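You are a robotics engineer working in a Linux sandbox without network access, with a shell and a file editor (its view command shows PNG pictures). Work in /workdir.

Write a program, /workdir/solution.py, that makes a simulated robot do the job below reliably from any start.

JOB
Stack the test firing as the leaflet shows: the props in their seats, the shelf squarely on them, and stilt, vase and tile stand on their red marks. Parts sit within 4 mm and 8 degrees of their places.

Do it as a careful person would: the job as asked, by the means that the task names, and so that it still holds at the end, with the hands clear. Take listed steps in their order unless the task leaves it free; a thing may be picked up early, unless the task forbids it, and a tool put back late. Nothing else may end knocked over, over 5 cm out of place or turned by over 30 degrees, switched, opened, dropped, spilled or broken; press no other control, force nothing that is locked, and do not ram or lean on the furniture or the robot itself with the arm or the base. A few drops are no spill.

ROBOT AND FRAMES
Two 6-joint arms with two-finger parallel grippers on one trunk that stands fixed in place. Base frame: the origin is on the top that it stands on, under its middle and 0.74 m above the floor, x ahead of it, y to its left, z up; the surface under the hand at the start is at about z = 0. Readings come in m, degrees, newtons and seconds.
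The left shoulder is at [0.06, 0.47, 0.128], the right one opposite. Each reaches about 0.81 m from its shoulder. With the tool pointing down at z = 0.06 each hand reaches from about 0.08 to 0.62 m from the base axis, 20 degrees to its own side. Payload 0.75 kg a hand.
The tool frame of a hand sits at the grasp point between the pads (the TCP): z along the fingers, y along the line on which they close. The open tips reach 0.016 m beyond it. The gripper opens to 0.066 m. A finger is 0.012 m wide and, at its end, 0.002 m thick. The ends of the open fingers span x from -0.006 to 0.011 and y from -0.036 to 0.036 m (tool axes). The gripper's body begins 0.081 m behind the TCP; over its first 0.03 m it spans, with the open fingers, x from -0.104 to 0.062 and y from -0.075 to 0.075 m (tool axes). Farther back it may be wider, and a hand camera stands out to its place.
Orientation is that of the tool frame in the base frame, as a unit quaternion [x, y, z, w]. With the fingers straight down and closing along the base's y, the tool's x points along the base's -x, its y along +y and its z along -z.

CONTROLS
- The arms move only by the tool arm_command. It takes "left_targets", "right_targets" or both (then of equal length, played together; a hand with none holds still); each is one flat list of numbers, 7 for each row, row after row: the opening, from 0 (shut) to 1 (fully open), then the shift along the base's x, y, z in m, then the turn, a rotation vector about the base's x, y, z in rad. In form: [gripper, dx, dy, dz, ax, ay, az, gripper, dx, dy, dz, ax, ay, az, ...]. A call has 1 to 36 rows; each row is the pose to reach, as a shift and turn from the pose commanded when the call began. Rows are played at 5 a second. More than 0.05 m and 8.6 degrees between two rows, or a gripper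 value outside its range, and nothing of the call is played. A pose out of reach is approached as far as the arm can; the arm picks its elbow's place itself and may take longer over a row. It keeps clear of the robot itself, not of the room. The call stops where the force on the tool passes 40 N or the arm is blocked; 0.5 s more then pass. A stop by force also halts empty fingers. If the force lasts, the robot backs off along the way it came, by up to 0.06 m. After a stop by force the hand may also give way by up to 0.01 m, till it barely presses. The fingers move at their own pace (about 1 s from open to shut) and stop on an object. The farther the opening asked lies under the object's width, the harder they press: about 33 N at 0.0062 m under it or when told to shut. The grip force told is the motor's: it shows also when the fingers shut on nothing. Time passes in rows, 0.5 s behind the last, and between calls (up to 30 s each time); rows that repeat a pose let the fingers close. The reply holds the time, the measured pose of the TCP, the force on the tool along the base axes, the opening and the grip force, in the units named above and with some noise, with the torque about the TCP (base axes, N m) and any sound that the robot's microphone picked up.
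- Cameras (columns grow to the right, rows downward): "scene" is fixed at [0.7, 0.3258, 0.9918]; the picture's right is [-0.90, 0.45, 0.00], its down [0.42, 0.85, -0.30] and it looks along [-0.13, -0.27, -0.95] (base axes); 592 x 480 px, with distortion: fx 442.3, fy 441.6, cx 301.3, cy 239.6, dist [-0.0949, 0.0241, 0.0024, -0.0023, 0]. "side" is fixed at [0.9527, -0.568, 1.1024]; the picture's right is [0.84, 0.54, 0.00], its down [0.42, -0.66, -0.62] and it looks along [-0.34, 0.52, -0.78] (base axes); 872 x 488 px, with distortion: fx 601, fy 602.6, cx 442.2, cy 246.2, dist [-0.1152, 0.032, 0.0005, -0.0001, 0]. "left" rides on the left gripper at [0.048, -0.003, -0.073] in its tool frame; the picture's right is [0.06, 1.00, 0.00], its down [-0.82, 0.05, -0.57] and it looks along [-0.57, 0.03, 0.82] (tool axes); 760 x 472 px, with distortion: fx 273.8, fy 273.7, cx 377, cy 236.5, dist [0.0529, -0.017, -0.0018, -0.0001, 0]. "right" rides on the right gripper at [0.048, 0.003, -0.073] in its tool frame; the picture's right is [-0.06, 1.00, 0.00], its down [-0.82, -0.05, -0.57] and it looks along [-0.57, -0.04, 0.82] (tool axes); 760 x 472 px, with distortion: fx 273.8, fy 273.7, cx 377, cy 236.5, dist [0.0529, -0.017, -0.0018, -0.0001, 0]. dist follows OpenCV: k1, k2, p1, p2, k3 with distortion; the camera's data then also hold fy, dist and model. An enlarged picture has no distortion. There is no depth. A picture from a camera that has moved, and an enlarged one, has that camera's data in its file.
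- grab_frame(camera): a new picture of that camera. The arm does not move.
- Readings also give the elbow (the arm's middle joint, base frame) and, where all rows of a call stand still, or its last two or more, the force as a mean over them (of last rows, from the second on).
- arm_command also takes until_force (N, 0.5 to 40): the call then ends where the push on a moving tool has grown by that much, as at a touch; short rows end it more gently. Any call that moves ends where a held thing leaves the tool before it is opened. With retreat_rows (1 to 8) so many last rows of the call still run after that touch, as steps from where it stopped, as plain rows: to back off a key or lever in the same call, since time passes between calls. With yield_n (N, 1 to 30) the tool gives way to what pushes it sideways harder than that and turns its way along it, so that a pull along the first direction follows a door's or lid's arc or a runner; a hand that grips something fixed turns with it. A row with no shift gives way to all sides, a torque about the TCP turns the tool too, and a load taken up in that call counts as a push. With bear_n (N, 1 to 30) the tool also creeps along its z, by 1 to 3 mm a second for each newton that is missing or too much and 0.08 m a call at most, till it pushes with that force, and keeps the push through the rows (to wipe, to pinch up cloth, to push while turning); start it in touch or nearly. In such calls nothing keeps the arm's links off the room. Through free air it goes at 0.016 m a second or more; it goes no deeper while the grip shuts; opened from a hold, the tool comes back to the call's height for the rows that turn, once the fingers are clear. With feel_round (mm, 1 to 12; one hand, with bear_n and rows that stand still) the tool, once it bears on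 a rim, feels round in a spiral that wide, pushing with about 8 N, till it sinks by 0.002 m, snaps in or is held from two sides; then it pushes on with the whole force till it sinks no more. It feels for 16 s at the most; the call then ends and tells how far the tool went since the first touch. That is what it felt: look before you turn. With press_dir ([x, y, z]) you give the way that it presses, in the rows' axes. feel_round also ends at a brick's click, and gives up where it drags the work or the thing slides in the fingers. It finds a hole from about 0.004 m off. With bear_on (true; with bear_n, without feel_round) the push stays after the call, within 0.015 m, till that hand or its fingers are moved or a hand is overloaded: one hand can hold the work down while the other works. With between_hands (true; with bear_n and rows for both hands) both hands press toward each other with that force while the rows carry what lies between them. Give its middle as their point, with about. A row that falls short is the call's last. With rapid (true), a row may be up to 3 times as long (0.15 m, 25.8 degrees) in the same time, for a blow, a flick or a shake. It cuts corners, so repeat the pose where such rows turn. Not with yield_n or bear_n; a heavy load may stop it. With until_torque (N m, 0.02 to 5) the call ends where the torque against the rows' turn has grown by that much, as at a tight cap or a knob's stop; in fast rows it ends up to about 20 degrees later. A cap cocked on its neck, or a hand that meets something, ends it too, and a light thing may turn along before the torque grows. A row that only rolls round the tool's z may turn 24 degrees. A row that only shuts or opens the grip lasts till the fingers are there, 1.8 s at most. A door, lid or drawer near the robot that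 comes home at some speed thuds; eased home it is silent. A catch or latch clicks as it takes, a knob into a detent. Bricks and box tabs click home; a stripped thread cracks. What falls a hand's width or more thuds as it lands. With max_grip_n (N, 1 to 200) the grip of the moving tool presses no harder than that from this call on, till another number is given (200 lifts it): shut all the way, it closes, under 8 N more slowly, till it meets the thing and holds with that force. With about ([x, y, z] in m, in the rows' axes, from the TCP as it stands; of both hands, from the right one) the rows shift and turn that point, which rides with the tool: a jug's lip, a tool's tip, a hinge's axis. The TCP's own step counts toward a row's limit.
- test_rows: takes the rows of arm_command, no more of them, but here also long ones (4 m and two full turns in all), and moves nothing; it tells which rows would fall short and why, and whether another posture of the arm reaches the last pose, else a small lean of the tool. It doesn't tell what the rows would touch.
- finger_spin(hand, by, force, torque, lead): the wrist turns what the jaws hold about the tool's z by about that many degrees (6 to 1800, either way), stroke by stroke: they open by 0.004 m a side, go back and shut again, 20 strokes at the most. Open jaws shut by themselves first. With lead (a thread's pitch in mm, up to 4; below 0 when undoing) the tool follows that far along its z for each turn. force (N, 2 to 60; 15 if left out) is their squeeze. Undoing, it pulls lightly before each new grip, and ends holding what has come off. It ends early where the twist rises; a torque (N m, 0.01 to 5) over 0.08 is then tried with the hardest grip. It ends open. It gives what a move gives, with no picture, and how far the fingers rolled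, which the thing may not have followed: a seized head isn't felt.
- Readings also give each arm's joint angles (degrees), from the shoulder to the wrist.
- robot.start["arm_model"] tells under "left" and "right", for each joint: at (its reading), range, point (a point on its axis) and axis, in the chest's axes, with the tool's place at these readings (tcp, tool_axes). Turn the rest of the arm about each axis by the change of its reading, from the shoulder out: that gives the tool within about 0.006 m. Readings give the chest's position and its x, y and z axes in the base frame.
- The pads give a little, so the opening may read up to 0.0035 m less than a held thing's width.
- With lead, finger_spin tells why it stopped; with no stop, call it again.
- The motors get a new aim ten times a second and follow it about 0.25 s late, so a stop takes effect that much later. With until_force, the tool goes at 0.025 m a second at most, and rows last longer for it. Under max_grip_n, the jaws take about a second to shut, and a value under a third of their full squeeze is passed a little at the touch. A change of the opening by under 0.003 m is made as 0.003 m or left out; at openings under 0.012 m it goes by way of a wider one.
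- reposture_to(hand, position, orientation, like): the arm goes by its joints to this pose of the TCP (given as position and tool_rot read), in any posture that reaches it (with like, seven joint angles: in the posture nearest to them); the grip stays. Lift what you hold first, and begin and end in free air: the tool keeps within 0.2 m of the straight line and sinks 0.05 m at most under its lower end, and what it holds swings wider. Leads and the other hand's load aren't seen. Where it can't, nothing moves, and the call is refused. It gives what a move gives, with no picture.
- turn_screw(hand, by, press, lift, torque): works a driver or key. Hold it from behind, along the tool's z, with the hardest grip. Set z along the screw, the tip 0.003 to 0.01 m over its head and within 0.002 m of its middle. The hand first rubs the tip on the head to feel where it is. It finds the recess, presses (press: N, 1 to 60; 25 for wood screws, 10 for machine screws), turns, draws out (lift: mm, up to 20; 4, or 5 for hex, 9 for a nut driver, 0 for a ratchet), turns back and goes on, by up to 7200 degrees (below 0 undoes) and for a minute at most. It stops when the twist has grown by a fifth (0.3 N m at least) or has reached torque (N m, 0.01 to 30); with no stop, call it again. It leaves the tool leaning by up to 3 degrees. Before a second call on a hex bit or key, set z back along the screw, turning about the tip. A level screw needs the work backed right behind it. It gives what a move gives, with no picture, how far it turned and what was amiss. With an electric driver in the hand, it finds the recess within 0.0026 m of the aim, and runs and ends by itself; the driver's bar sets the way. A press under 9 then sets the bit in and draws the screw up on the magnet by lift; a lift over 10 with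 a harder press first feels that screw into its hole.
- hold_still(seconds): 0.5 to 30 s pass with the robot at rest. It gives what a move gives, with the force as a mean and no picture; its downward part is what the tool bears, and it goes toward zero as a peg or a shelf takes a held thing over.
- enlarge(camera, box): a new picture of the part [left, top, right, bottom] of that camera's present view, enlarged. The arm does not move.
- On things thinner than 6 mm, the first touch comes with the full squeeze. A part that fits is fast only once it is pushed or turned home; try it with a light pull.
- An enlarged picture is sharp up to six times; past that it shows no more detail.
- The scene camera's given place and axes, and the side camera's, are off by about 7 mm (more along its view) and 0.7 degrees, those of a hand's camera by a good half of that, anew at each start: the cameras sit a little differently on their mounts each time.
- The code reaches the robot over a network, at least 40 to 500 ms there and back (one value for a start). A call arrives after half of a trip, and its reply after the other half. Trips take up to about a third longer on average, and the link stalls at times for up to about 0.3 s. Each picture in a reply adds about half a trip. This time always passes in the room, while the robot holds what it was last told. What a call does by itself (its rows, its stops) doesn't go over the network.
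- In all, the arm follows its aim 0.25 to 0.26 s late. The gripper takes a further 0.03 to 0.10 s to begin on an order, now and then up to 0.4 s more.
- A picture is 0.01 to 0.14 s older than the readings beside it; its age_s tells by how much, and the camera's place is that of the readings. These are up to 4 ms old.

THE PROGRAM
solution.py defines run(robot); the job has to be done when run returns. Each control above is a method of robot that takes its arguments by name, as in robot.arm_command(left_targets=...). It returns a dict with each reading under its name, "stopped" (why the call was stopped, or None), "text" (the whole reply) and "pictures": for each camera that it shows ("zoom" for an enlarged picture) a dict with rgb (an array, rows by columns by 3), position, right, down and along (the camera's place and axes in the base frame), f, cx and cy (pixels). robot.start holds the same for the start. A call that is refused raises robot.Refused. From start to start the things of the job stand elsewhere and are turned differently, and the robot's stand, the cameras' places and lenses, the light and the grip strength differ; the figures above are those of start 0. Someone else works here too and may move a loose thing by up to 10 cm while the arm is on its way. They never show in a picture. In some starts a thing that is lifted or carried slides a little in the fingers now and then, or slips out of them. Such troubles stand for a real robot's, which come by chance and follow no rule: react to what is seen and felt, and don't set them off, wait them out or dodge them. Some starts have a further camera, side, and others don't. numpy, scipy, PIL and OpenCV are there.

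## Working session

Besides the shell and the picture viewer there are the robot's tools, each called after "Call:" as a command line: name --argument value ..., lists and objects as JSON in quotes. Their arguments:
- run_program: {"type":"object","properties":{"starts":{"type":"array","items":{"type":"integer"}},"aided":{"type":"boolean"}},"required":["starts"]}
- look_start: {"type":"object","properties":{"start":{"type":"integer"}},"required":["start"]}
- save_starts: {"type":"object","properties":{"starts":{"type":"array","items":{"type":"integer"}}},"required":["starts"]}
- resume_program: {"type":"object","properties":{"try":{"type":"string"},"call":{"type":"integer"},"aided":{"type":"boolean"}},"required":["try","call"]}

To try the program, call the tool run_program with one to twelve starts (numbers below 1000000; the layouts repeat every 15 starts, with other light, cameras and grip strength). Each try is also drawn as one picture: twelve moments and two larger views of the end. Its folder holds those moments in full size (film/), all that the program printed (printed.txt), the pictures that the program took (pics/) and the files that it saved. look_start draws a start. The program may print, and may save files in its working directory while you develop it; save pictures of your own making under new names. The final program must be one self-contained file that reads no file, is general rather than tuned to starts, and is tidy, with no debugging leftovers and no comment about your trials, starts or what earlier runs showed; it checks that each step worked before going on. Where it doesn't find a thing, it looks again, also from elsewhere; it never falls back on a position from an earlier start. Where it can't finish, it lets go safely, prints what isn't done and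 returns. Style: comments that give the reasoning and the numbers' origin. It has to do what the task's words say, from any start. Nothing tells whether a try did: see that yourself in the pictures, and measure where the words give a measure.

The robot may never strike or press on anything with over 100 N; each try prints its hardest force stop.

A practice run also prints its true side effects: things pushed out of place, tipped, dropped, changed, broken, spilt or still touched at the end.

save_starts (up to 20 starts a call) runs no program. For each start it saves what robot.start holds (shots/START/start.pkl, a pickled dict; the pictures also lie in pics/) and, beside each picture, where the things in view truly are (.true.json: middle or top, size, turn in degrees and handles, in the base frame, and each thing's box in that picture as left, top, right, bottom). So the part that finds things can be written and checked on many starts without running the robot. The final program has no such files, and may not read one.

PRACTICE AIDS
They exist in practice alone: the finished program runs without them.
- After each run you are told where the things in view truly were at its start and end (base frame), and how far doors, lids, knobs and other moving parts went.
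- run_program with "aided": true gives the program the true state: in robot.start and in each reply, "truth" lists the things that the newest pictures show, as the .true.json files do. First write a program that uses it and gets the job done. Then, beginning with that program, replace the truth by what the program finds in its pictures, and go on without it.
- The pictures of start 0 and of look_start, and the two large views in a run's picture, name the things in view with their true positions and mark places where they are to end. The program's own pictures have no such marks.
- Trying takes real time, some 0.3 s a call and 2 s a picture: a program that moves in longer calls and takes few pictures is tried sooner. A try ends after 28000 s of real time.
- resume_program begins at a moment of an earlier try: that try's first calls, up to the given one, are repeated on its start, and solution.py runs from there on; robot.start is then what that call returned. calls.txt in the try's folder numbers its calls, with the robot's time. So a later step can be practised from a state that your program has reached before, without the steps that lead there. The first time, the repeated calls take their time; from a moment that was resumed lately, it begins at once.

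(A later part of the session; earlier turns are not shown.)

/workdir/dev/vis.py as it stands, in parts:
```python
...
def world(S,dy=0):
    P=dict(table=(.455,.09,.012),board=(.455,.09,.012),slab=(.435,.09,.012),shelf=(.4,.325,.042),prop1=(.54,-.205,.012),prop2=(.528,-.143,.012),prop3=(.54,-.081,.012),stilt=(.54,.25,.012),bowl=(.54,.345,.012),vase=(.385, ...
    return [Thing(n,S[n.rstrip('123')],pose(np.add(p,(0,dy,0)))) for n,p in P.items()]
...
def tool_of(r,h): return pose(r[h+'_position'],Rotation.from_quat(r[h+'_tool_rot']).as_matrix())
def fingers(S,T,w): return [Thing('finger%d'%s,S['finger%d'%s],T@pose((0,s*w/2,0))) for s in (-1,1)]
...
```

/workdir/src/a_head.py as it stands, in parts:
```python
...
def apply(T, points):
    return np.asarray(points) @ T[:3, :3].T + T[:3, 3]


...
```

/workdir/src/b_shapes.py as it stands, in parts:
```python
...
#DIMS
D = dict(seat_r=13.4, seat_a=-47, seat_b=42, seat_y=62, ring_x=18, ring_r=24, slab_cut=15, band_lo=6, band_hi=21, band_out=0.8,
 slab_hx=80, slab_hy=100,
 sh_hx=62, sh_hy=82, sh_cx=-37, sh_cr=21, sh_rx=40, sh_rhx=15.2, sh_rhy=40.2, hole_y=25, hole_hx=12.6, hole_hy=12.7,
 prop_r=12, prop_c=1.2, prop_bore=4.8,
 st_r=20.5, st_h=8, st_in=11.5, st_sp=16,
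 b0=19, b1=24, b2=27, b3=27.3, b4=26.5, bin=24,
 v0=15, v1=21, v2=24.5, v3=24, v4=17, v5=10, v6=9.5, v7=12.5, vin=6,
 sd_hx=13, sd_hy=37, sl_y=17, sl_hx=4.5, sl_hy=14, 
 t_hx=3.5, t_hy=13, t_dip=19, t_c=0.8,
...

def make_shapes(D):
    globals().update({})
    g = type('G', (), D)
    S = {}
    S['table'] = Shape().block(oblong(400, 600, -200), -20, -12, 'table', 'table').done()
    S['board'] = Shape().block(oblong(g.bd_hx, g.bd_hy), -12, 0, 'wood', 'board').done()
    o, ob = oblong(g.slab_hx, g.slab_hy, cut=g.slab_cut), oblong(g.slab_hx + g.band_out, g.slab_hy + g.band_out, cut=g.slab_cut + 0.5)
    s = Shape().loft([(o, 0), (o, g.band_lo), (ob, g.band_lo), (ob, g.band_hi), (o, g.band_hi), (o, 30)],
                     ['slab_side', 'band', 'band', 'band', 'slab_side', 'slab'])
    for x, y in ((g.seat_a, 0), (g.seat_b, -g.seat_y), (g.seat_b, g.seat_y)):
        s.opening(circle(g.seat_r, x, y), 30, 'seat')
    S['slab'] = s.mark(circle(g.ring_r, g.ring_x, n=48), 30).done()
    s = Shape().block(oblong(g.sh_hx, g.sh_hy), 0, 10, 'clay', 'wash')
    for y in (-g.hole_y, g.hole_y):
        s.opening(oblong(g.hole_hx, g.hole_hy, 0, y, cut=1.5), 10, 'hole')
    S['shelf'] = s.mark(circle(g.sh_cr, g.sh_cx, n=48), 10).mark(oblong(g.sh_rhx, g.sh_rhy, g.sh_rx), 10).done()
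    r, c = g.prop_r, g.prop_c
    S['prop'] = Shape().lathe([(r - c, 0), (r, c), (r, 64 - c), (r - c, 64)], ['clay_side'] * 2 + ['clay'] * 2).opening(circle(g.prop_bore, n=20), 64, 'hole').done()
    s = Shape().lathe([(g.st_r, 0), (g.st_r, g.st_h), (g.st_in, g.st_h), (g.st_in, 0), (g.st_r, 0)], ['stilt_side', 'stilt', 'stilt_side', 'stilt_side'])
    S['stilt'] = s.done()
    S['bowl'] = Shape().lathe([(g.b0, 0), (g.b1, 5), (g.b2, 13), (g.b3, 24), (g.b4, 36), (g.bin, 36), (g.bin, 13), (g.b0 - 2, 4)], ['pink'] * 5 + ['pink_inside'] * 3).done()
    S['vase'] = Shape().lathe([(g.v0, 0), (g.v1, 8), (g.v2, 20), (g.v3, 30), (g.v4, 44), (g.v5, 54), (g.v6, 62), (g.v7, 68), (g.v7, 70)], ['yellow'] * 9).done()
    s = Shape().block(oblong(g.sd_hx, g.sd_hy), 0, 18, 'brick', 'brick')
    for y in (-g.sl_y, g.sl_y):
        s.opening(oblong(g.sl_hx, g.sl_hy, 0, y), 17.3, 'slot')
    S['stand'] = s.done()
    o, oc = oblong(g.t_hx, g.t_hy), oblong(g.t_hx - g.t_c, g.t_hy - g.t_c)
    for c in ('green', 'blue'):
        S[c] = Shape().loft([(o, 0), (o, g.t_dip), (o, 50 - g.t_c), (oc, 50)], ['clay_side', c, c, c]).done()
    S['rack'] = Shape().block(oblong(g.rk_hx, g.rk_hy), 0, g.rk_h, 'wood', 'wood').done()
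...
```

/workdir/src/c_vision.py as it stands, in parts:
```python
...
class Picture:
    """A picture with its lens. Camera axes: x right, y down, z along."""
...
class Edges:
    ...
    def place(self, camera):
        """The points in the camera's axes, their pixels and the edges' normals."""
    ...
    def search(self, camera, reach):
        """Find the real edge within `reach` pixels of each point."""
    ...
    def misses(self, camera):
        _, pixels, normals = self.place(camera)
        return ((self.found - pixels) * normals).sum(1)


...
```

View /workdir/v/b7.png

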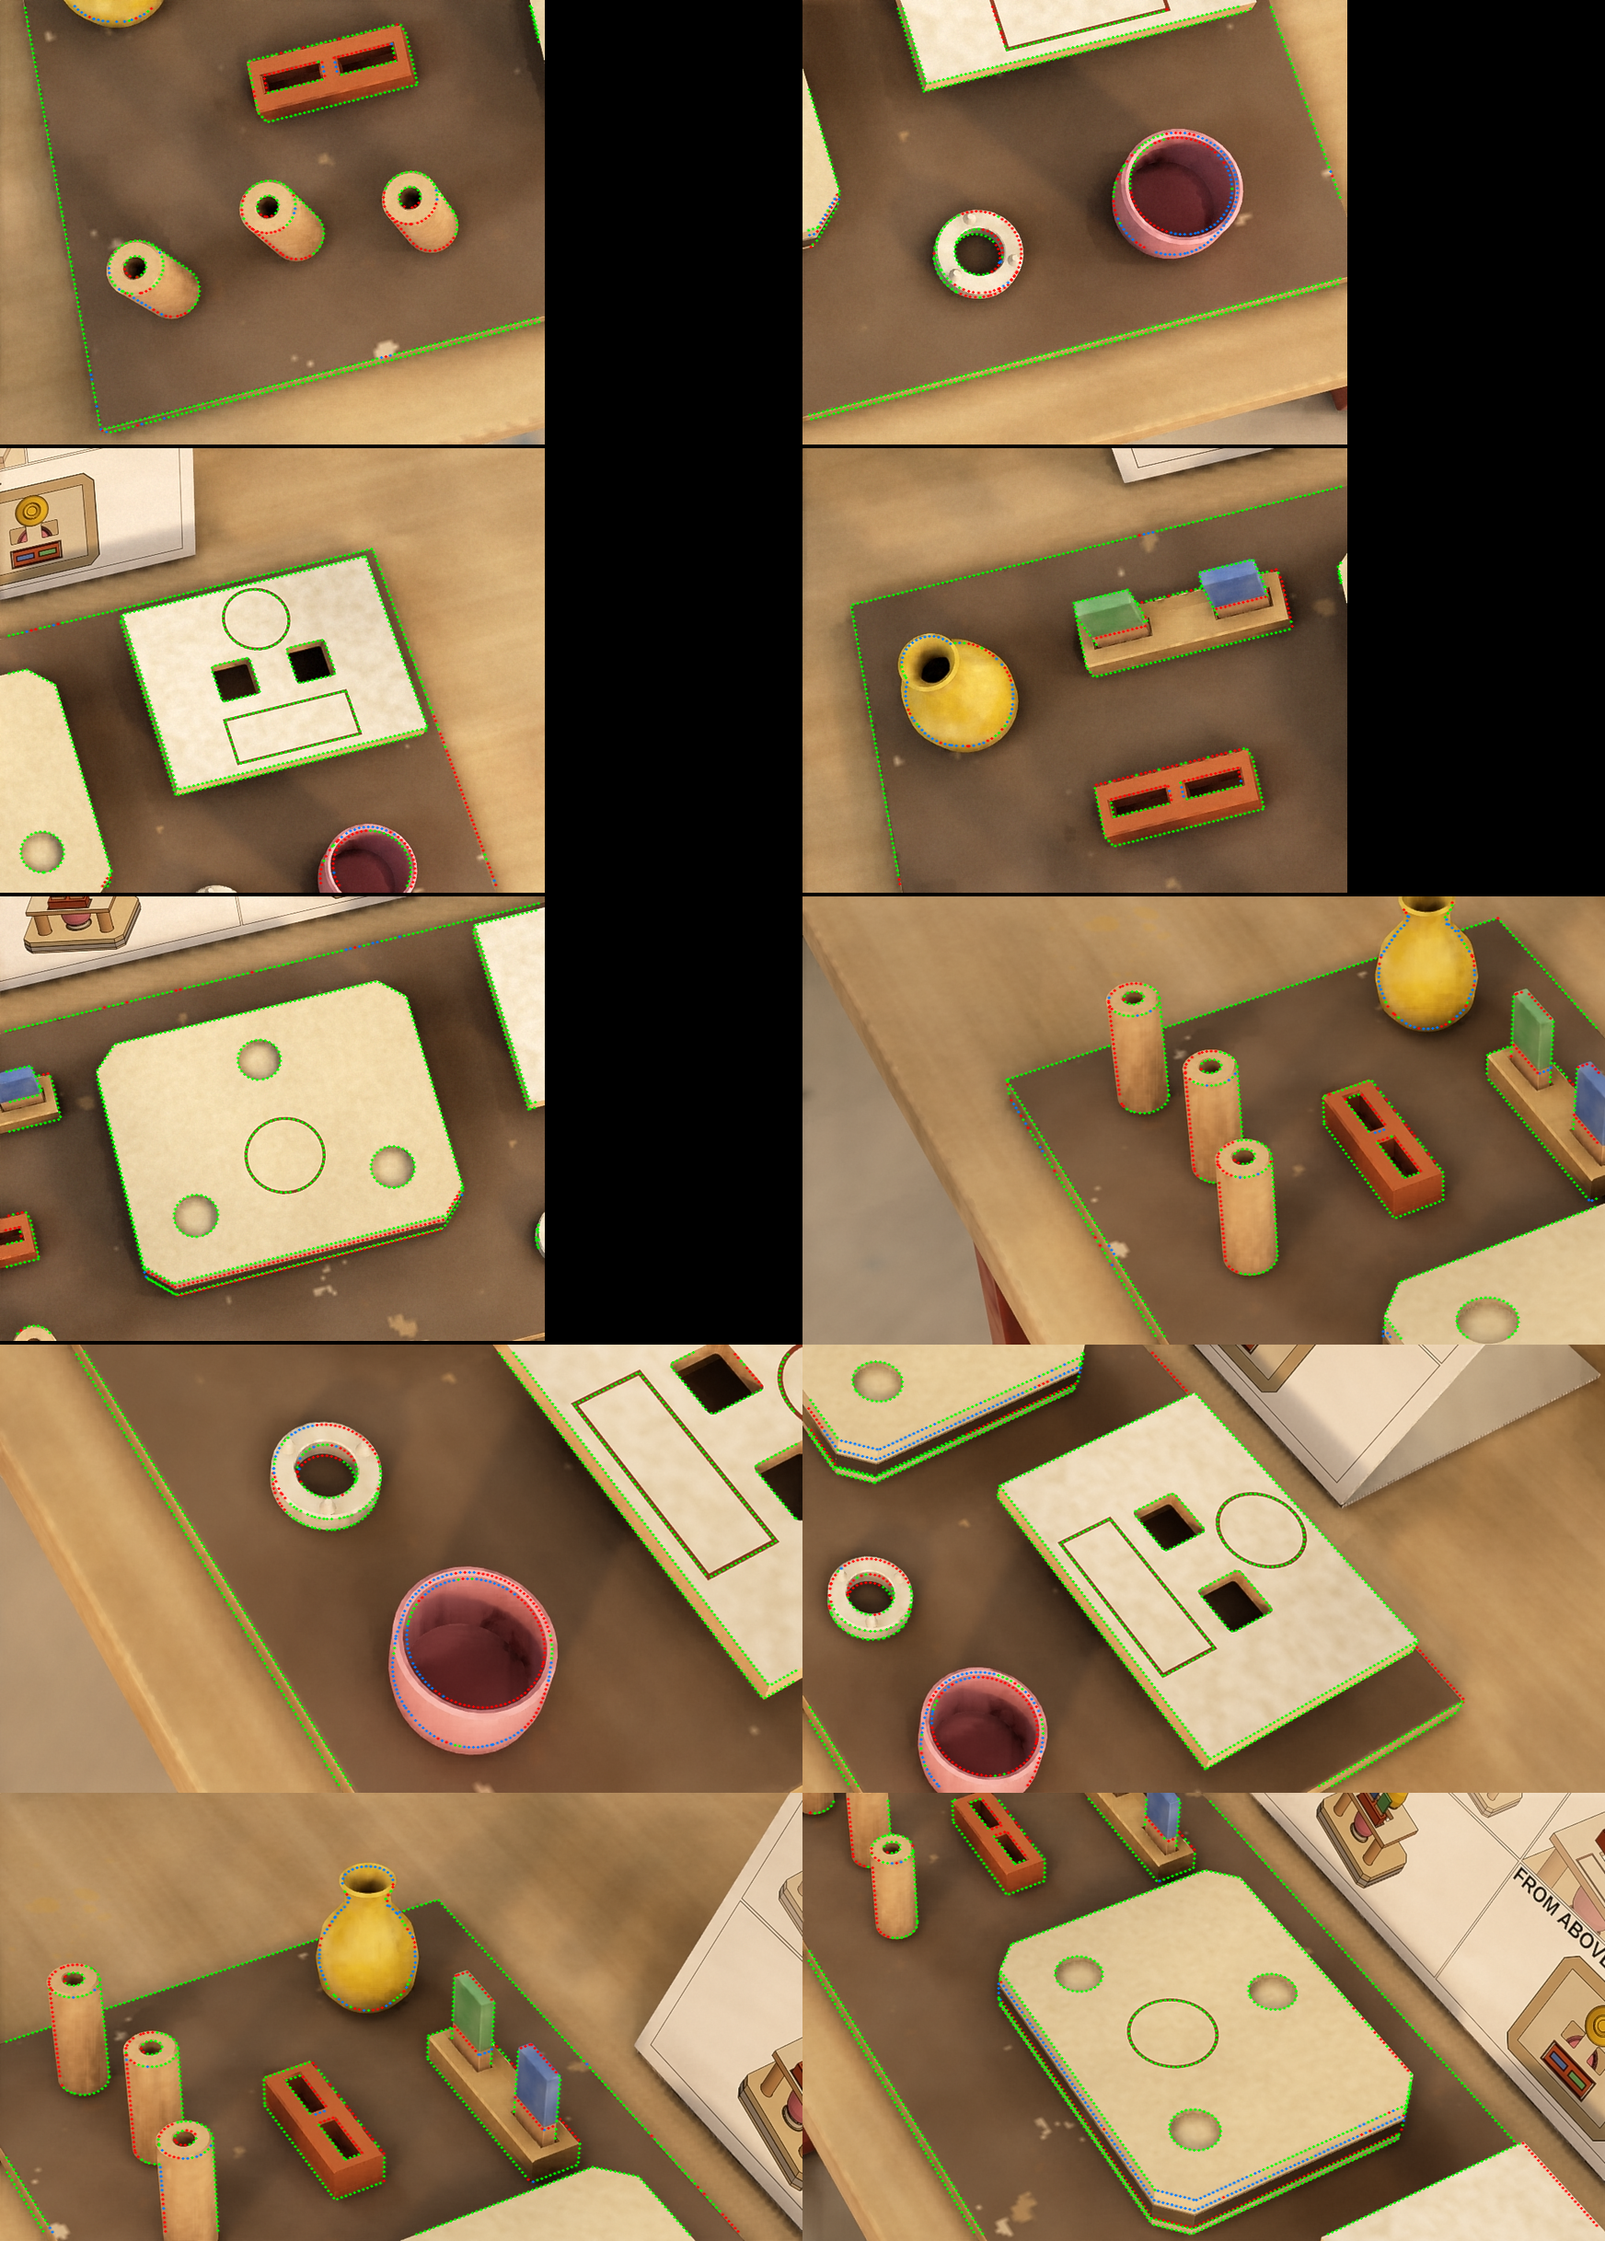

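```bash
cd /workdir/dev; python3 - <<'EOF'
s=open('/workdir/src/b_shapes.py').read()
s=s.replace("b0=19, b1=24, b2=27, b3=27.3, b4=26.5, bin=24,","b0=20, b1=25, b2=28, b3=28.3, b4=27.5, bin=25, bz1=5, bz2=13, bz3=24, bz4=35.5, b5=26.8,")
s=s.replace("v0=15, v1=21, v2=24.5, v3=24, v4=17, v5=10, v6=9.5, v7=12.5, vin=6,","v0=16, v1=22.5, v2=26, v3=25, v4=18, v5=11, v6=10.5, v7=13.5, vin=6, vz1=8, vz2=20, vz3=31, vz4=45, vz5=55, vz6=62, vz7=68.5,")
s=s.replace("[(g.b0, 0), (g.b1, 5), (g.b2, 13), (g.b3, 24), (g.b4, 36), (g.bin, 36), (g.bin, 13), (g.b0 - 2, 4)], ['pink'] * 5 + ['pink_inside'] * 3","[(g.b0, 0), (g.b1, g.bz1), (g.b2, g.bz2), (g.b3, g.bz3), (g.b4, g.bz4), (g.b5, 36), (g.bin, 36), (g.bin, 13), (18, 4)], ['pink'] * 6 + ['pink_inside'] * 3")
s=s.replace("[(g.v0, 0), (g.v1, 8), (g.v2, 20), (g.v3, 30), (g.v4, 44), (g.v5, 54), (g.v6, 62), (g.v7, 68), (g.v7, 70)]","[(g.v0, 0), (g.v1, g.vz1), (g.v2, g.vz2), (g.v3, g.vz3), (g.v4, g.vz4), (g.v5, g.vz5), (g.v6, g.vz6), (g.v7, g.vz7), (g.v7 - 0.7, 70)]")
s=s.replace("prop_r=12,","prop_r=12.5,").replace("st_r=20.5, st_h=8","st_r=21, st_h=9").replace("band_hi=21","band_hi=19").replace("sl_y=17,","sl_y=17.5,")
s=s.replace("(o, g.band_hi), (o, 30)],\n                     ['slab_side', 'band', 'band', 'band', 'slab_side', 'slab'])","(o, g.band_hi), (o, 30)],\n                     ['slab_side', 'band', 'band', 'band', 'slab_side', 'slab'])")
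s=s.replace("def make_shapes(D):","import json, os\nif os.path.exists('/workdir/dev/dims.json'): D.update(json.load(open('/workdir/dev/dims.json')))\ndef make_shapes(D):")
open('/workdir/src/b_shapes.py','w').write(s)
EOF
cat > calib.py <<'EOF'
exec(open('vis.py').read())
cams=pickle.load(open('cams.pkl','rb'))
bad={(7,'right_vase'),(7,'right_tiles'),(7,'right_standf'),(4,'left_bowlside'),(7,'right_vaseside'),(7,'right_propside')}
V=[]
for st in (7,4,6):
  L={e['name']:e for e in pickle.load(open(f'../runs/010_start{st}/log.pkl','rb'))}
  for (s,n),cam in cams.items():
    if s!=st or (s,n) in bad: continue
    h=n.split('_')[0]
    pics=[Picture(L[n]['pic'])]+([Picture(L[n+'_z']['pic'])] if n+'_z' in L else [])
    for p in pics: p.rgb=None
    V.append(dict(key=(s,n),pics=pics,cam=cam,hand=h in('left','right'),rel=inv(pics[0].told)@tool_of(L[n]['r'],h) if h in('left','right') else None))
  del L
keys=[k for k in D if not k.startswith('f_') and k not in('bd_hx','bd_hy','bd_x','st_sp','vin','sh_hx','sh_hy')]
def lines_of(sh): return np.r_[sh.points[sh.edges],sh.marks]
for it,reach in enumerate(eval(sys.argv[1])):
    S=make_shapes(D); dS=[]
    L0={n:lines_of(s) for n,s in S.items()}
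    for k in keys:
        S2=make_shapes({**D,k:D[k]+0.01}); dS.append({n:(lines_of(S2[n])-L0[n])/0.01 for n in S})
    n=len(keys); H=np.eye(n)/1.0**2; g=np.zeros(n); rms=[]
    for v in V:
        W=world(S); want={t:None for t in W[1:]}
        riders=[]
        if v['hand']:
            Sf=make_shapes({**D,'f_ax':12,'f_bx':-9,'f_ax2':30,'f_bx2':-25,'f_in':-4,'f_in2':-3,'f_t':10,'f_t2':26,'f_z':22}) if 'Sf' not in globals() else Sf
            riders=fingers(Sf,v['cam']@v['rel'],0.066)
        cam=v['cam']=fit(v['pics'],v['cam'],np.r_[[7*MM]*3,[1*DEG]*3],W+riders,want,(4,3) if it else (8,5,4,3),riders)
        Hc=np.zeros((n+6,n+6)); gc=np.zeros(n+6); Hc[n:,n:]=np.diag(np.r_[[10*MM]*3,[1*DEG]*3]**-2)
        for view in fit.views:
            view.search(cam,reach)
            points,pixels,normals=view.place(cam); miss=view.misses(cam)
            w=view.weight/(1+(miss/(0.35*reach))**2)**2/1.5**2
            pull=np.c_[normals,-(normals*points[:,:2]).sum(1)/points[:,2]]; pull=(pull*view.picture.f[0]/points[:,2:])@cam[:3,:3].T
            wd=apply(cam,points); J=np.zeros((len(miss),n+6)); J[:,n:]=-np.c_[pull,np.cross(wd-cam[:3,3],pull)]
            for k,t in enumerate(W):
                m=view.owner==k
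                if not m.any(): continue
                e=view.source[m,0].astype(int); f=view.source[m,1:]
                for j in range(n):
                    d=dS[j][t.name.rstrip('123')]
                    if d.any(): J[m,j]=((d[e,0]*(1-f)+d[e,1]*f)*pull[m]).sum(1)
            Hc+=J.T@(J*w[:,None]); gc+=J.T@(miss*w); rms.append(np.median(np.abs(miss)))
        K=Hc[:n,n:]@np.linalg.inv(Hc[n:,n:]); H+=Hc[:n,:n]-K@Hc[n:,:n]; g+=gc[:n]-K@gc[n:]
    st=np.linalg.solve(H,g); sg=np.sqrt(np.diag(np.linalg.inv(H)))
    for k,s in zip(keys,st): D[k]=round(float(D[k]+s),3)
    print(it,np.mean(rms),np.abs(st).max(),flush=True)
print(', '.join(f'{k}={D[k]:.2f}({s:.2f})' for k,s in zip(keys,sg)))
json.dump(D,open('dims.json','w'))
cams.update({v['key']:v['cam'] for v in V}); pickle.dump(cams,open('cams.pkl','wb'))
EOF
time python3 calib.py "(8,6,5,4,3,3,3)"
```

```text
0 0.47621937976124973 1.7464799173064915
1 0.3884494788251056 1.541047112222625
2 0.3634408036549647 1.4014546208141325
3 0.3522445091362927 0.9941703647128978
4 0.3467293764162752 0.444629058646671
5 0.3436944658213646 0.36959114468370335
6 0.3417632913428859 0.32142571092646993
seat_r=13.47(0.01), seat_a=-47.24(0.03), seat_b=42.06(0.02), seat_y=62.06(0.02), ring_x=18.11(0.02), ring_r=24.02(0.01), slab_cut=15.15(0.03), band_lo=5.15(0.03), band_hi=17.72(0.03), band_out=0.15(0.02), slab_hx=80.36(0.02), slab_hy=100.20(0.02), sh_cx=-37.21(0.04), sh_cr=20.97(0.02), sh_rx=39.96(0.02), sh_rhx=14.98(0.02), sh_rhy=40.05(0.04), hole_y=25.00(0.03), hole_hx=12.90(0.02), hole_hy=12.88(0.02), prop_r=12.53(0.01), prop_c=1.06(0.03), prop_bore=4.95(0.02), st_r=21.10(0.02), st_h=9.34(0.04), st_in=11.99(0.02), b0=22.91(0.08), b1=26.05(0.08), b2=28.10(0.05), b3=28.34(0.06), b4=28.70(0.03), bin=25.08(0.02), bz1=4.24(0.20), bz2=13.72(0.37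), bz3=25.39(1.00), bz4=36.16(0.06), b5=25.80(1.00), v0=17.57(0.10), v1=23.87(0.10), v2=26.34(0.03), v3=23.39(0.13), v4=22.34(0.41), v5=12.21(0.24), v6=11.05(0.16), v7=14.06(0.06), vz1=8.26(0.21), vz2=21.57(0.26), vz3=37.59(0.47), vz4=39.88(0.67), vz5=54.63(0.43), vz6=62.92(0.49), vz7=70.55(0.11), sd_hx=12.87(0.02), sd_hy=37.07(0.03), sl_y=18.01(0.04), sl_hx=3.94(0.02), sl_hy=13.40(0.04), t_hx=3.54(0.02), t_hy=12.94(0.02), t_dip=20.72(0.06), t_c=-0.22(0.03), rk_hx=12.71(0.02), rk_hy=50.06(0.04), rk_h=14.19(0.08)
real	0m50.398s
user	1m32.778s
sys	0m0.734s
```

```bash
cd /workdir && ls -la . src dev runs v | head -150 && cat src/a_head.py src/b_shapes.py
```

```text
.:
total 44
drwxr-xr-x  9 agent agent 4096 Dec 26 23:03 .
drwxr-xr-x 22 root  root  4096 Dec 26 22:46 ..
drwxr-xr-x  2 agent agent 4096 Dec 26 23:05 dev
drwxr-xr-x  2 agent agent 4096 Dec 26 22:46 pics
drwxr-xr-x 15 agent agent 4096 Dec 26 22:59 runs
drwxr-xr-x 17 agent agent 4096 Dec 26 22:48 shots
-rw-r--r--  1 agent agent 6046 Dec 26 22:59 solution.py
drwxr-xr-x  2 agent agent 4096 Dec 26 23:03 src
drwxr-xr-x  3 agent agent 4096 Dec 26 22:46 start0
drwxr-xr-x  2 agent agent 4096 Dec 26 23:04 v

dev:
total 64
drwxr-xr-x 2 agent agent  4096 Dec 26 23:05 .
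drwxr-xr-x 9 agent agent  4096 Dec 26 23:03 ..
-rw-r--r-- 1 agent agent  4072 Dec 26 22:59 base.py
-rw-r--r-- 1 agent agent  3009 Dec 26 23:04 calib.py
-rw-r--r-- 1 agent agent 15087 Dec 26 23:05 cams.pkl
-rw-r--r-- 1 agent agent  1232 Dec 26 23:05 dims.json
-rw-r--r-- 1 agent agent  1232 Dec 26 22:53 e1.py
-rw-r--r-- 1 agent agent  1341 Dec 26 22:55 e2.py
-rw-r--r-- 1 agent agent  1416 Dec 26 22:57 e3.py
-rw-r--r-- 1 agent agent  1974 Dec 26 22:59 e4.py
-rw-r--r-- 1 agent agent  1324 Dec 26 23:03 t1.py
-rw-r--r-- 1 agent agent  1530 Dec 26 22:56 util.py
-rw-r--r-- 1 agent agent  1471 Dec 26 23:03 vis.py

runs:
total 60
drwxr-xr-x 15 agent agent 4096 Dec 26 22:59 .
drwxr-xr-x  9 agent agent 4096 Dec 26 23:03 ..
drwxr-xr-x  3 agent agent 4096 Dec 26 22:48 002_start1
drwxr-xr-x  4 agent agent 4096 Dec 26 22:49 003_start7
drwxr-xr-x  4 agent agent 4096 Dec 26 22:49 004_start7
drwxr-xr-x  4 agent agent 4096 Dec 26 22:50 005_start7
drwxr-xr-x  4 agent agent 4096 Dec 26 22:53 006_start7
drwxr-xr-x  4 agent agent 4096 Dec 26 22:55 007_start3
drwxr-xr-x  4 agent agent 4096 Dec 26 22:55 007_start7
drwxr-xr-x  4 agent agent 4096 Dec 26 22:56 008_start3
drwxr-xr-x  4 agent agent 4096 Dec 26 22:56 008_start7
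drwxr-xr-x  4 agent agent 4096 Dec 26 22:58 009_start7
drwxr-xr-x  4 agent agent 4096 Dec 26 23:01 010_start4
drwxr-xr-x  4 agent agent 4096 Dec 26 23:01 010_start6
drwxr-xr-x  4 agent agent 4096 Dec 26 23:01 010_start7

src:
total 40
drwxr-xr-x 2 agent agent  4096 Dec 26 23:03 .
drwxr-xr-x 9 agent agent  4096 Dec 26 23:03 ..
-rw-r--r-- 1 agent agent  1737 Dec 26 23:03 a_head.py
-rw-r--r-- 1 agent agent  8694 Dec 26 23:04 b_shapes.py
-rw-r--r-- 1 agent agent 13939 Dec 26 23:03 c_vision.py

v:
total 55092
drwxr-xr-x 2 agent agent    4096 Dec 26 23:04 .
drwxr-xr-x 9 agent agent    4096 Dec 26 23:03 ..
-rw-r--r-- 1 agent agent 1289199 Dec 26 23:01 a.png
-rw-r--r-- 1 agent agent 5588612 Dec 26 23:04 a4.png
-rw-r--r-- 1 agent agent 5617770 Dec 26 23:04 a6.png
-rw-r--r-- 1 agent agent 6098418 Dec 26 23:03 a7.png
-rw-r--r-- 1 agent agent 3696539 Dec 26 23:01 b.png
-rw-r--r-- 1 agent agent 5333959 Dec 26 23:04 b4.png
-rw-r--r-- 1 agent agent 5080321 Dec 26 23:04 b6.png
-rw-r--r-- 1 agent agent 4757970 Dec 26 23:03 b7.png
-rw-r--r-- 1 agent agent 2783438 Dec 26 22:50 leaf.png
-rw-r--r-- 1 agent agent 1096378 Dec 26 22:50 leaf2.png
-rw-r--r-- 1 agent agent 2341647 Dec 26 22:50 scene.png
-rw-r--r-- 1 agent agent 3632293 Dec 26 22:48 scenes_a.png
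-rw-r--r-- 1 agent agent 2352793 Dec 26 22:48 scenes_b.png
-rw-r--r-- 1 agent agent 2908928 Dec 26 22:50 side.png
-rw-r--r-- 1 agent agent 3800778 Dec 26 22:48 sides.png
"""Stack the test firing: stilt, bowl, props, shelf, vase, tile stand and tiles."""
import itertools

import cv2
import numpy as np
from scipy.spatial import ConvexHull
from scipy.spatial.transform import Rotation

MM = 1e-3
DEG = np.pi / 180
UP = np.array([0.0, 0.0, 1.0])


# ---------------------------------------------------------------------------
# Poses are 4 x 4 matrices, in metres.
# ---------------------------------------------------------------------------
def pose(p=(0, 0, 0), R=None):
    T = np.eye(4)
    T[:3, 3] = p
    if R is not None:
        T[:3, :3] = R
    return T


def inv(T):
    return pose(-T[:3, :3].T @ T[:3, 3], T[:3, :3].T)


def apply(T, points):
    return np.asarray(points) @ T[:3, :3].T + T[:3, 3]


def turn(rotvec):
    return Rotation.from_rotvec(rotvec).as_matrix()


def rotvec(R):
    return Rotation.from_matrix(R).as_rotvec()


def rot_y(a):
    c, s = np.cos(a), np.sin(a)
    return np.array([[c, 0, s], [0, 1, 0], [-s, 0, c]])


def rot_z(a):
    c, s = np.cos(a), np.sin(a)
    return np.array([[c, -s, 0], [s, c, 0], [0, 0, 1]])


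def nudged(T, step):
    """T shifted by step[:3] and turned about its own origin by step[3:]."""
    return pose(T[:3, 3] + step[:3], turn(step[3:]) @ T[:3, :3])


def step_between(A, B):
    """The step that nudges A onto B."""
    return np.r_[B[:3, 3] - A[:3, 3], rotvec(B[:3, :3] @ A[:3, :3].T)]


def shifted(T, shift):
    return pose(T[:3, 3] + shift, T[:3, :3])


def yaw_of(T):
    return np.arctan2(T[1, 0] - T[0, 1], T[0, 0] + T[1, 1])


def lean_of(T):
    return np.arccos(np.clip(T[2, 2], -1, 1))


def wrap(a, period=2 * np.pi):
    return (a + period / 2) % period - period / 2


def norm(v):
    return np.linalg.norm(v, axis=-1)


# ---------------------------------------------------------------------------
# Shapes. Sizes are in mm, measured in enlarged pictures of the parts. Each
# shape has its origin in the middle of its foot.
# ---------------------------------------------------------------------------
# Typical RGB of each surface. Only the way the colour changes across an edge
# is used, so the light and a camera's colour cast matter little.
PAINTS = dict(
    table=(205, 170, 120), board=(108, 82, 63), wood=(190, 155, 100),
    slab=(222, 205, 162), slab_side=(165, 148, 115), band=(55, 48, 42),
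    seat=(175, 155, 118), red=(135, 58, 36), wash=(228, 218, 200),
    clay=(210, 165, 112), clay_side=(178, 128, 80), hole=(60, 42, 28),
    stilt=(222, 210, 188), stilt_side=(175, 160, 135), pink=(205, 105, 110),
    pink_inside=(115, 48, 58), yellow=(205, 165, 35), brick=(175, 78, 44),
    slot=(60, 22, 13), green=(95, 155, 95), blue=(85, 110, 180),
    black=(25, 22, 20))
PAINT_NAMES = list(PAINTS)
PAINT_RGB = np.array(list(PAINTS.values()), float)
MARK_WIDTH = 1.6 * MM


def circle(r, x=0, y=0, n=32):
    a = np.arange(n) * 2 * np.pi / n
    return np.c_[x + r * np.cos(a), y + r * np.sin(a)]


def oblong(half_x, half_y, x=0, y=0, cut=0):
    """An anticlockwise outline, with its corners cut off if asked."""
    if cut:
        half = [(half_x, half_y - cut), (half_x - cut, half_y),
                (cut - half_x, half_y), (-half_x, half_y - cut)]
    else:
        half = [(half_x, half_y), (-half_x, half_y)]
    return np.r_[np.array(half), -np.array(half)] + (x, y)


def at_height(outline, z):
    return np.c_[outline, np.full(len(outline), z)]


class Shape:
    """A mesh of painted triangles, with the red lines drawn on it."""

    def __init__(self):
        self.points, self.faces, self.paints, self.lifts = [], [], [], []
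        self.marks = np.zeros((0, 2, 3))

    def _add(self, points, faces, paint, lift=0.0):
        self.faces += [np.add(face, len(self.points)) for face in faces]
        self.points += list(np.asarray(points) * MM)
        self.paints += [PAINT_NAMES.index(paint)] * len(faces)
        self.lifts += [lift] * len(faces)

    def loft(self, rings, paints):
        """A solid through (outline, z) rings; paints run from foot to top."""
        n, first = len(rings[0][0]), len(self.points)
        self.points += list(np.vstack([at_height(*ring) for ring in rings]) * MM)
        start = first - len(self.points)
        fan = np.array([(0, i, i + 1) for i in range(1, n - 1)])
        band = np.array([face for i in range(n) for j in [(i + 1) % n]
                         for face in ((i, j, j + n), (i, j + n, i + n))])
        none = np.zeros((0, 3))
        for k in range(len(rings) - 1):
            self._add(none, band + start + k * n, paints[k])
        if len(paints) == len(rings):  # a closed ring has one paint less and no caps
            self._add(none, fan[:, ::-1] + start, paints[0])
            self._add(none, fan + start + (len(rings) - 1) * n, paints[-1])
        return self

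    def lathe(self, profile, paints, x=0, y=0, n=32):
        return self.loft([(circle(r, x, y, n), z) for r, z in profile], paints)

    def block(self, outline, low, high, side, top):
        return self.loft([(outline, low), (outline, high)], [side, top])

    def hull(self, points, paint):
        points = np.array(points, float)
        hull = ConvexHull(points)
        a, b, c = points[hull.simplices].transpose(1, 0, 2)
        outward = (np.cross(b - a, c - a) * hull.equations[:, :3]).sum(1) > 0
        self._add(points, np.where(outward[:, None], hull.simplices,
                                   hull.simplices[:, ::-1]), paint)
        return self

    def opening(self, outline, z, paint):
        """A recess, drawn as a dark patch that shows through the top face."""
        fan = [(0, i, i + 1) for i in range(1, len(outline) - 1)]
        self._add(at_height(outline, z), fan, paint, lift=1.5 * MM)
        return self

    def mark(self, outline, z):
        line = at_height(outline, z) * MM
        self.marks = np.r_[self.marks, np.stack([line, np.roll(line, -1, 0)], 1)]
        return self

    def done(self):
        self.points, self.faces = np.array(self.points), np.array(self.faces)
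        self.paints, self.lifts = np.array(self.paints), np.array(self.lifts)
        a, b, c = self.points[self.faces].transpose(1, 0, 2)
        self.normals = np.cross(b - a, c - a)
        sides = {}
        for k, face in enumerate(self.faces.tolist()):
            for i, j in zip(face, face[1:] + face[:1]):
                sides.setdefault((min(i, j), max(i, j)), []).append(k)
        self.edges = np.array(list(sides))
        self.sides = np.array([(s[0], s[-1]) for s in sides.values()])
        self.low, self.high = self.points.min(0), self.points.max(0)
        self.middle = (self.low + self.high) / 2
        self.radius = norm(self.points - self.middle).max()
        return self


#DIMS
D = dict(seat_r=13.4, seat_a=-47, seat_b=42, seat_y=62, ring_x=18, ring_r=24, slab_cut=15, band_lo=6, band_hi=19, band_out=0.8,
 slab_hx=80, slab_hy=100,
 sh_hx=62, sh_hy=82, sh_cx=-37, sh_cr=21, sh_rx=40, sh_rhx=15.2, sh_rhy=40.2, hole_y=25, hole_hx=12.6, hole_hy=12.7,
 prop_r=12.5, prop_c=1.2, prop_bore=4.8,
 st_r=21, st_h=9, st_in=11.5, st_sp=16,
 b0=20, b1=25, b2=28, b3=28.3, b4=27.5, bin=25, bz1=5, bz2=13, bz3=24, bz4=35.5, b5=26.8,
 v0=16, v1=22.5, v2=26, v3=25, v4=18, v5=11, v6=10.5, v7=13.5, vin=6, vz1=8, vz2=20, vz3=31, vz4=45, vz5=55, vz6=62, vz7=68.5,
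 sd_hx=13, sd_hy=37, sl_y=17.5, sl_hx=4.5, sl_hy=14, 
 t_hx=3.5, t_hy=13, t_dip=19, t_c=0.8,
 rk_hx=13, rk_hy=50, rk_h=15, bd_hx=140, bd_hy=340, bd_x=20,
 f_ax=6.5, f_bx=-4.5, f_t=2, f_ax2=22, f_bx2=-18, f_in2=3, f_t2=17, f_z=16, f_in=0)


import json, os
if os.path.exists('/workdir/dev/dims.json'): D.update(json.load(open('/workdir/dev/dims.json')))
def make_shapes(D):
    globals().update({})
    g = type('G', (), D)
    S = {}
    S['table'] = Shape().block(oblong(400, 600, -200), -20, -12, 'table', 'table').done()
    S['board'] = Shape().block(oblong(g.bd_hx, g.bd_hy), -12, 0, 'wood', 'board').done()
    o, ob = oblong(g.slab_hx, g.slab_hy, cut=g.slab_cut), oblong(g.slab_hx + g.band_out, g.slab_hy + g.band_out, cut=g.slab_cut + 0.5)
    s = Shape().loft([(o, 0), (o, g.band_lo), (ob, g.band_lo), (ob, g.band_hi), (o, g.band_hi), (o, 30)],
                     ['slab_side', 'band', 'band', 'band', 'slab_side', 'slab'])
    for x, y in ((g.seat_a, 0), (g.seat_b, -g.seat_y), (g.seat_b, g.seat_y)):
        s.opening(circle(g.seat_r, x, y), 30, 'seat')
    S['slab'] = s.mark(circle(g.ring_r, g.ring_x, n=48), 30).done()
    s = Shape().block(oblong(g.sh_hx, g.sh_hy), 0, 10, 'clay', 'wash')
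    for y in (-g.hole_y, g.hole_y):
        s.opening(oblong(g.hole_hx, g.hole_hy, 0, y, cut=1.5), 10, 'hole')
    S['shelf'] = s.mark(circle(g.sh_cr, g.sh_cx, n=48), 10).mark(oblong(g.sh_rhx, g.sh_rhy, g.sh_rx), 10).done()
    r, c = g.prop_r, g.prop_c
    S['prop'] = Shape().lathe([(r - c, 0), (r, c), (r, 64 - c), (r - c, 64)], ['clay_side'] * 2 + ['clay'] * 2).opening(circle(g.prop_bore, n=20), 64, 'hole').done()
    s = Shape().lathe([(g.st_r, 0), (g.st_r, g.st_h), (g.st_in, g.st_h), (g.st_in, 0), (g.st_r, 0)], ['stilt_side', 'stilt', 'stilt_side', 'stilt_side'])
    S['stilt'] = s.done()
    S['bowl'] = Shape().lathe([(g.b0, 0), (g.b1, g.bz1), (g.b2, g.bz2), (g.b3, g.bz3), (g.b4, g.bz4), (g.b5, 36), (g.bin, 36), (g.bin, 13), (18, 4)], ['pink'] * 6 + ['pink_inside'] * 3).done()
    S['vase'] = Shape().lathe([(g.v0, 0), (g.v1, g.vz1), (g.v2, g.vz2), (g.v3, g.vz3), (g.v4, g.vz4), (g.v5, g.vz5), (g.v6, g.vz6), (g.v7, g.vz7), (g.v7 - 0.7, 70)], ['yellow'] * 9).done()
    s = Shape().block(oblong(g.sd_hx, g.sd_hy), 0, 18, 'brick', 'brick')
    for y in (-g.sl_y, g.sl_y):
        s.opening(oblong(g.sl_hx, g.sl_hy, 0, y), 17.3, 'slot')
    S['stand'] = s.done()
    o, oc = oblong(g.t_hx, g.t_hy), oblong(g.t_hx - g.t_c, g.t_hy - g.t_c)
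    for c in ('green', 'blue'):
        S[c] = Shape().loft([(o, 0), (o, g.t_dip), (o, 50 - g.t_c), (oc, 50)], ['clay_side', c, c, c]).done()
    S['rack'] = Shape().block(oblong(g.rk_hx, g.rk_hy), 0, g.rk_h, 'wood', 'wood').done()
    for sgn in (-1, 1):
        P = [(x, y, z) for xs, ys, z in (((g.f_ax, g.f_bx), (g.f_in, g.f_in + g.f_t), g.f_z), ((g.f_ax2, g.f_bx2), (g.f_in2, g.f_in2 + g.f_t2), -30)) for x in xs for y in ys]
        P = np.array(P).reshape(2, 2, 2, 3) * (1, sgn, 1)
        order = [(0, 0), (0, 1), (1, 1), (1, 0)][::sgn]
        S['finger%d' % sgn] = Shape().loft([(np.array([P[k][i][:2] for i in order]), P[k][0, 0, 2]) for k in (1, 0)], ['black', 'black']).done()
    return S
```

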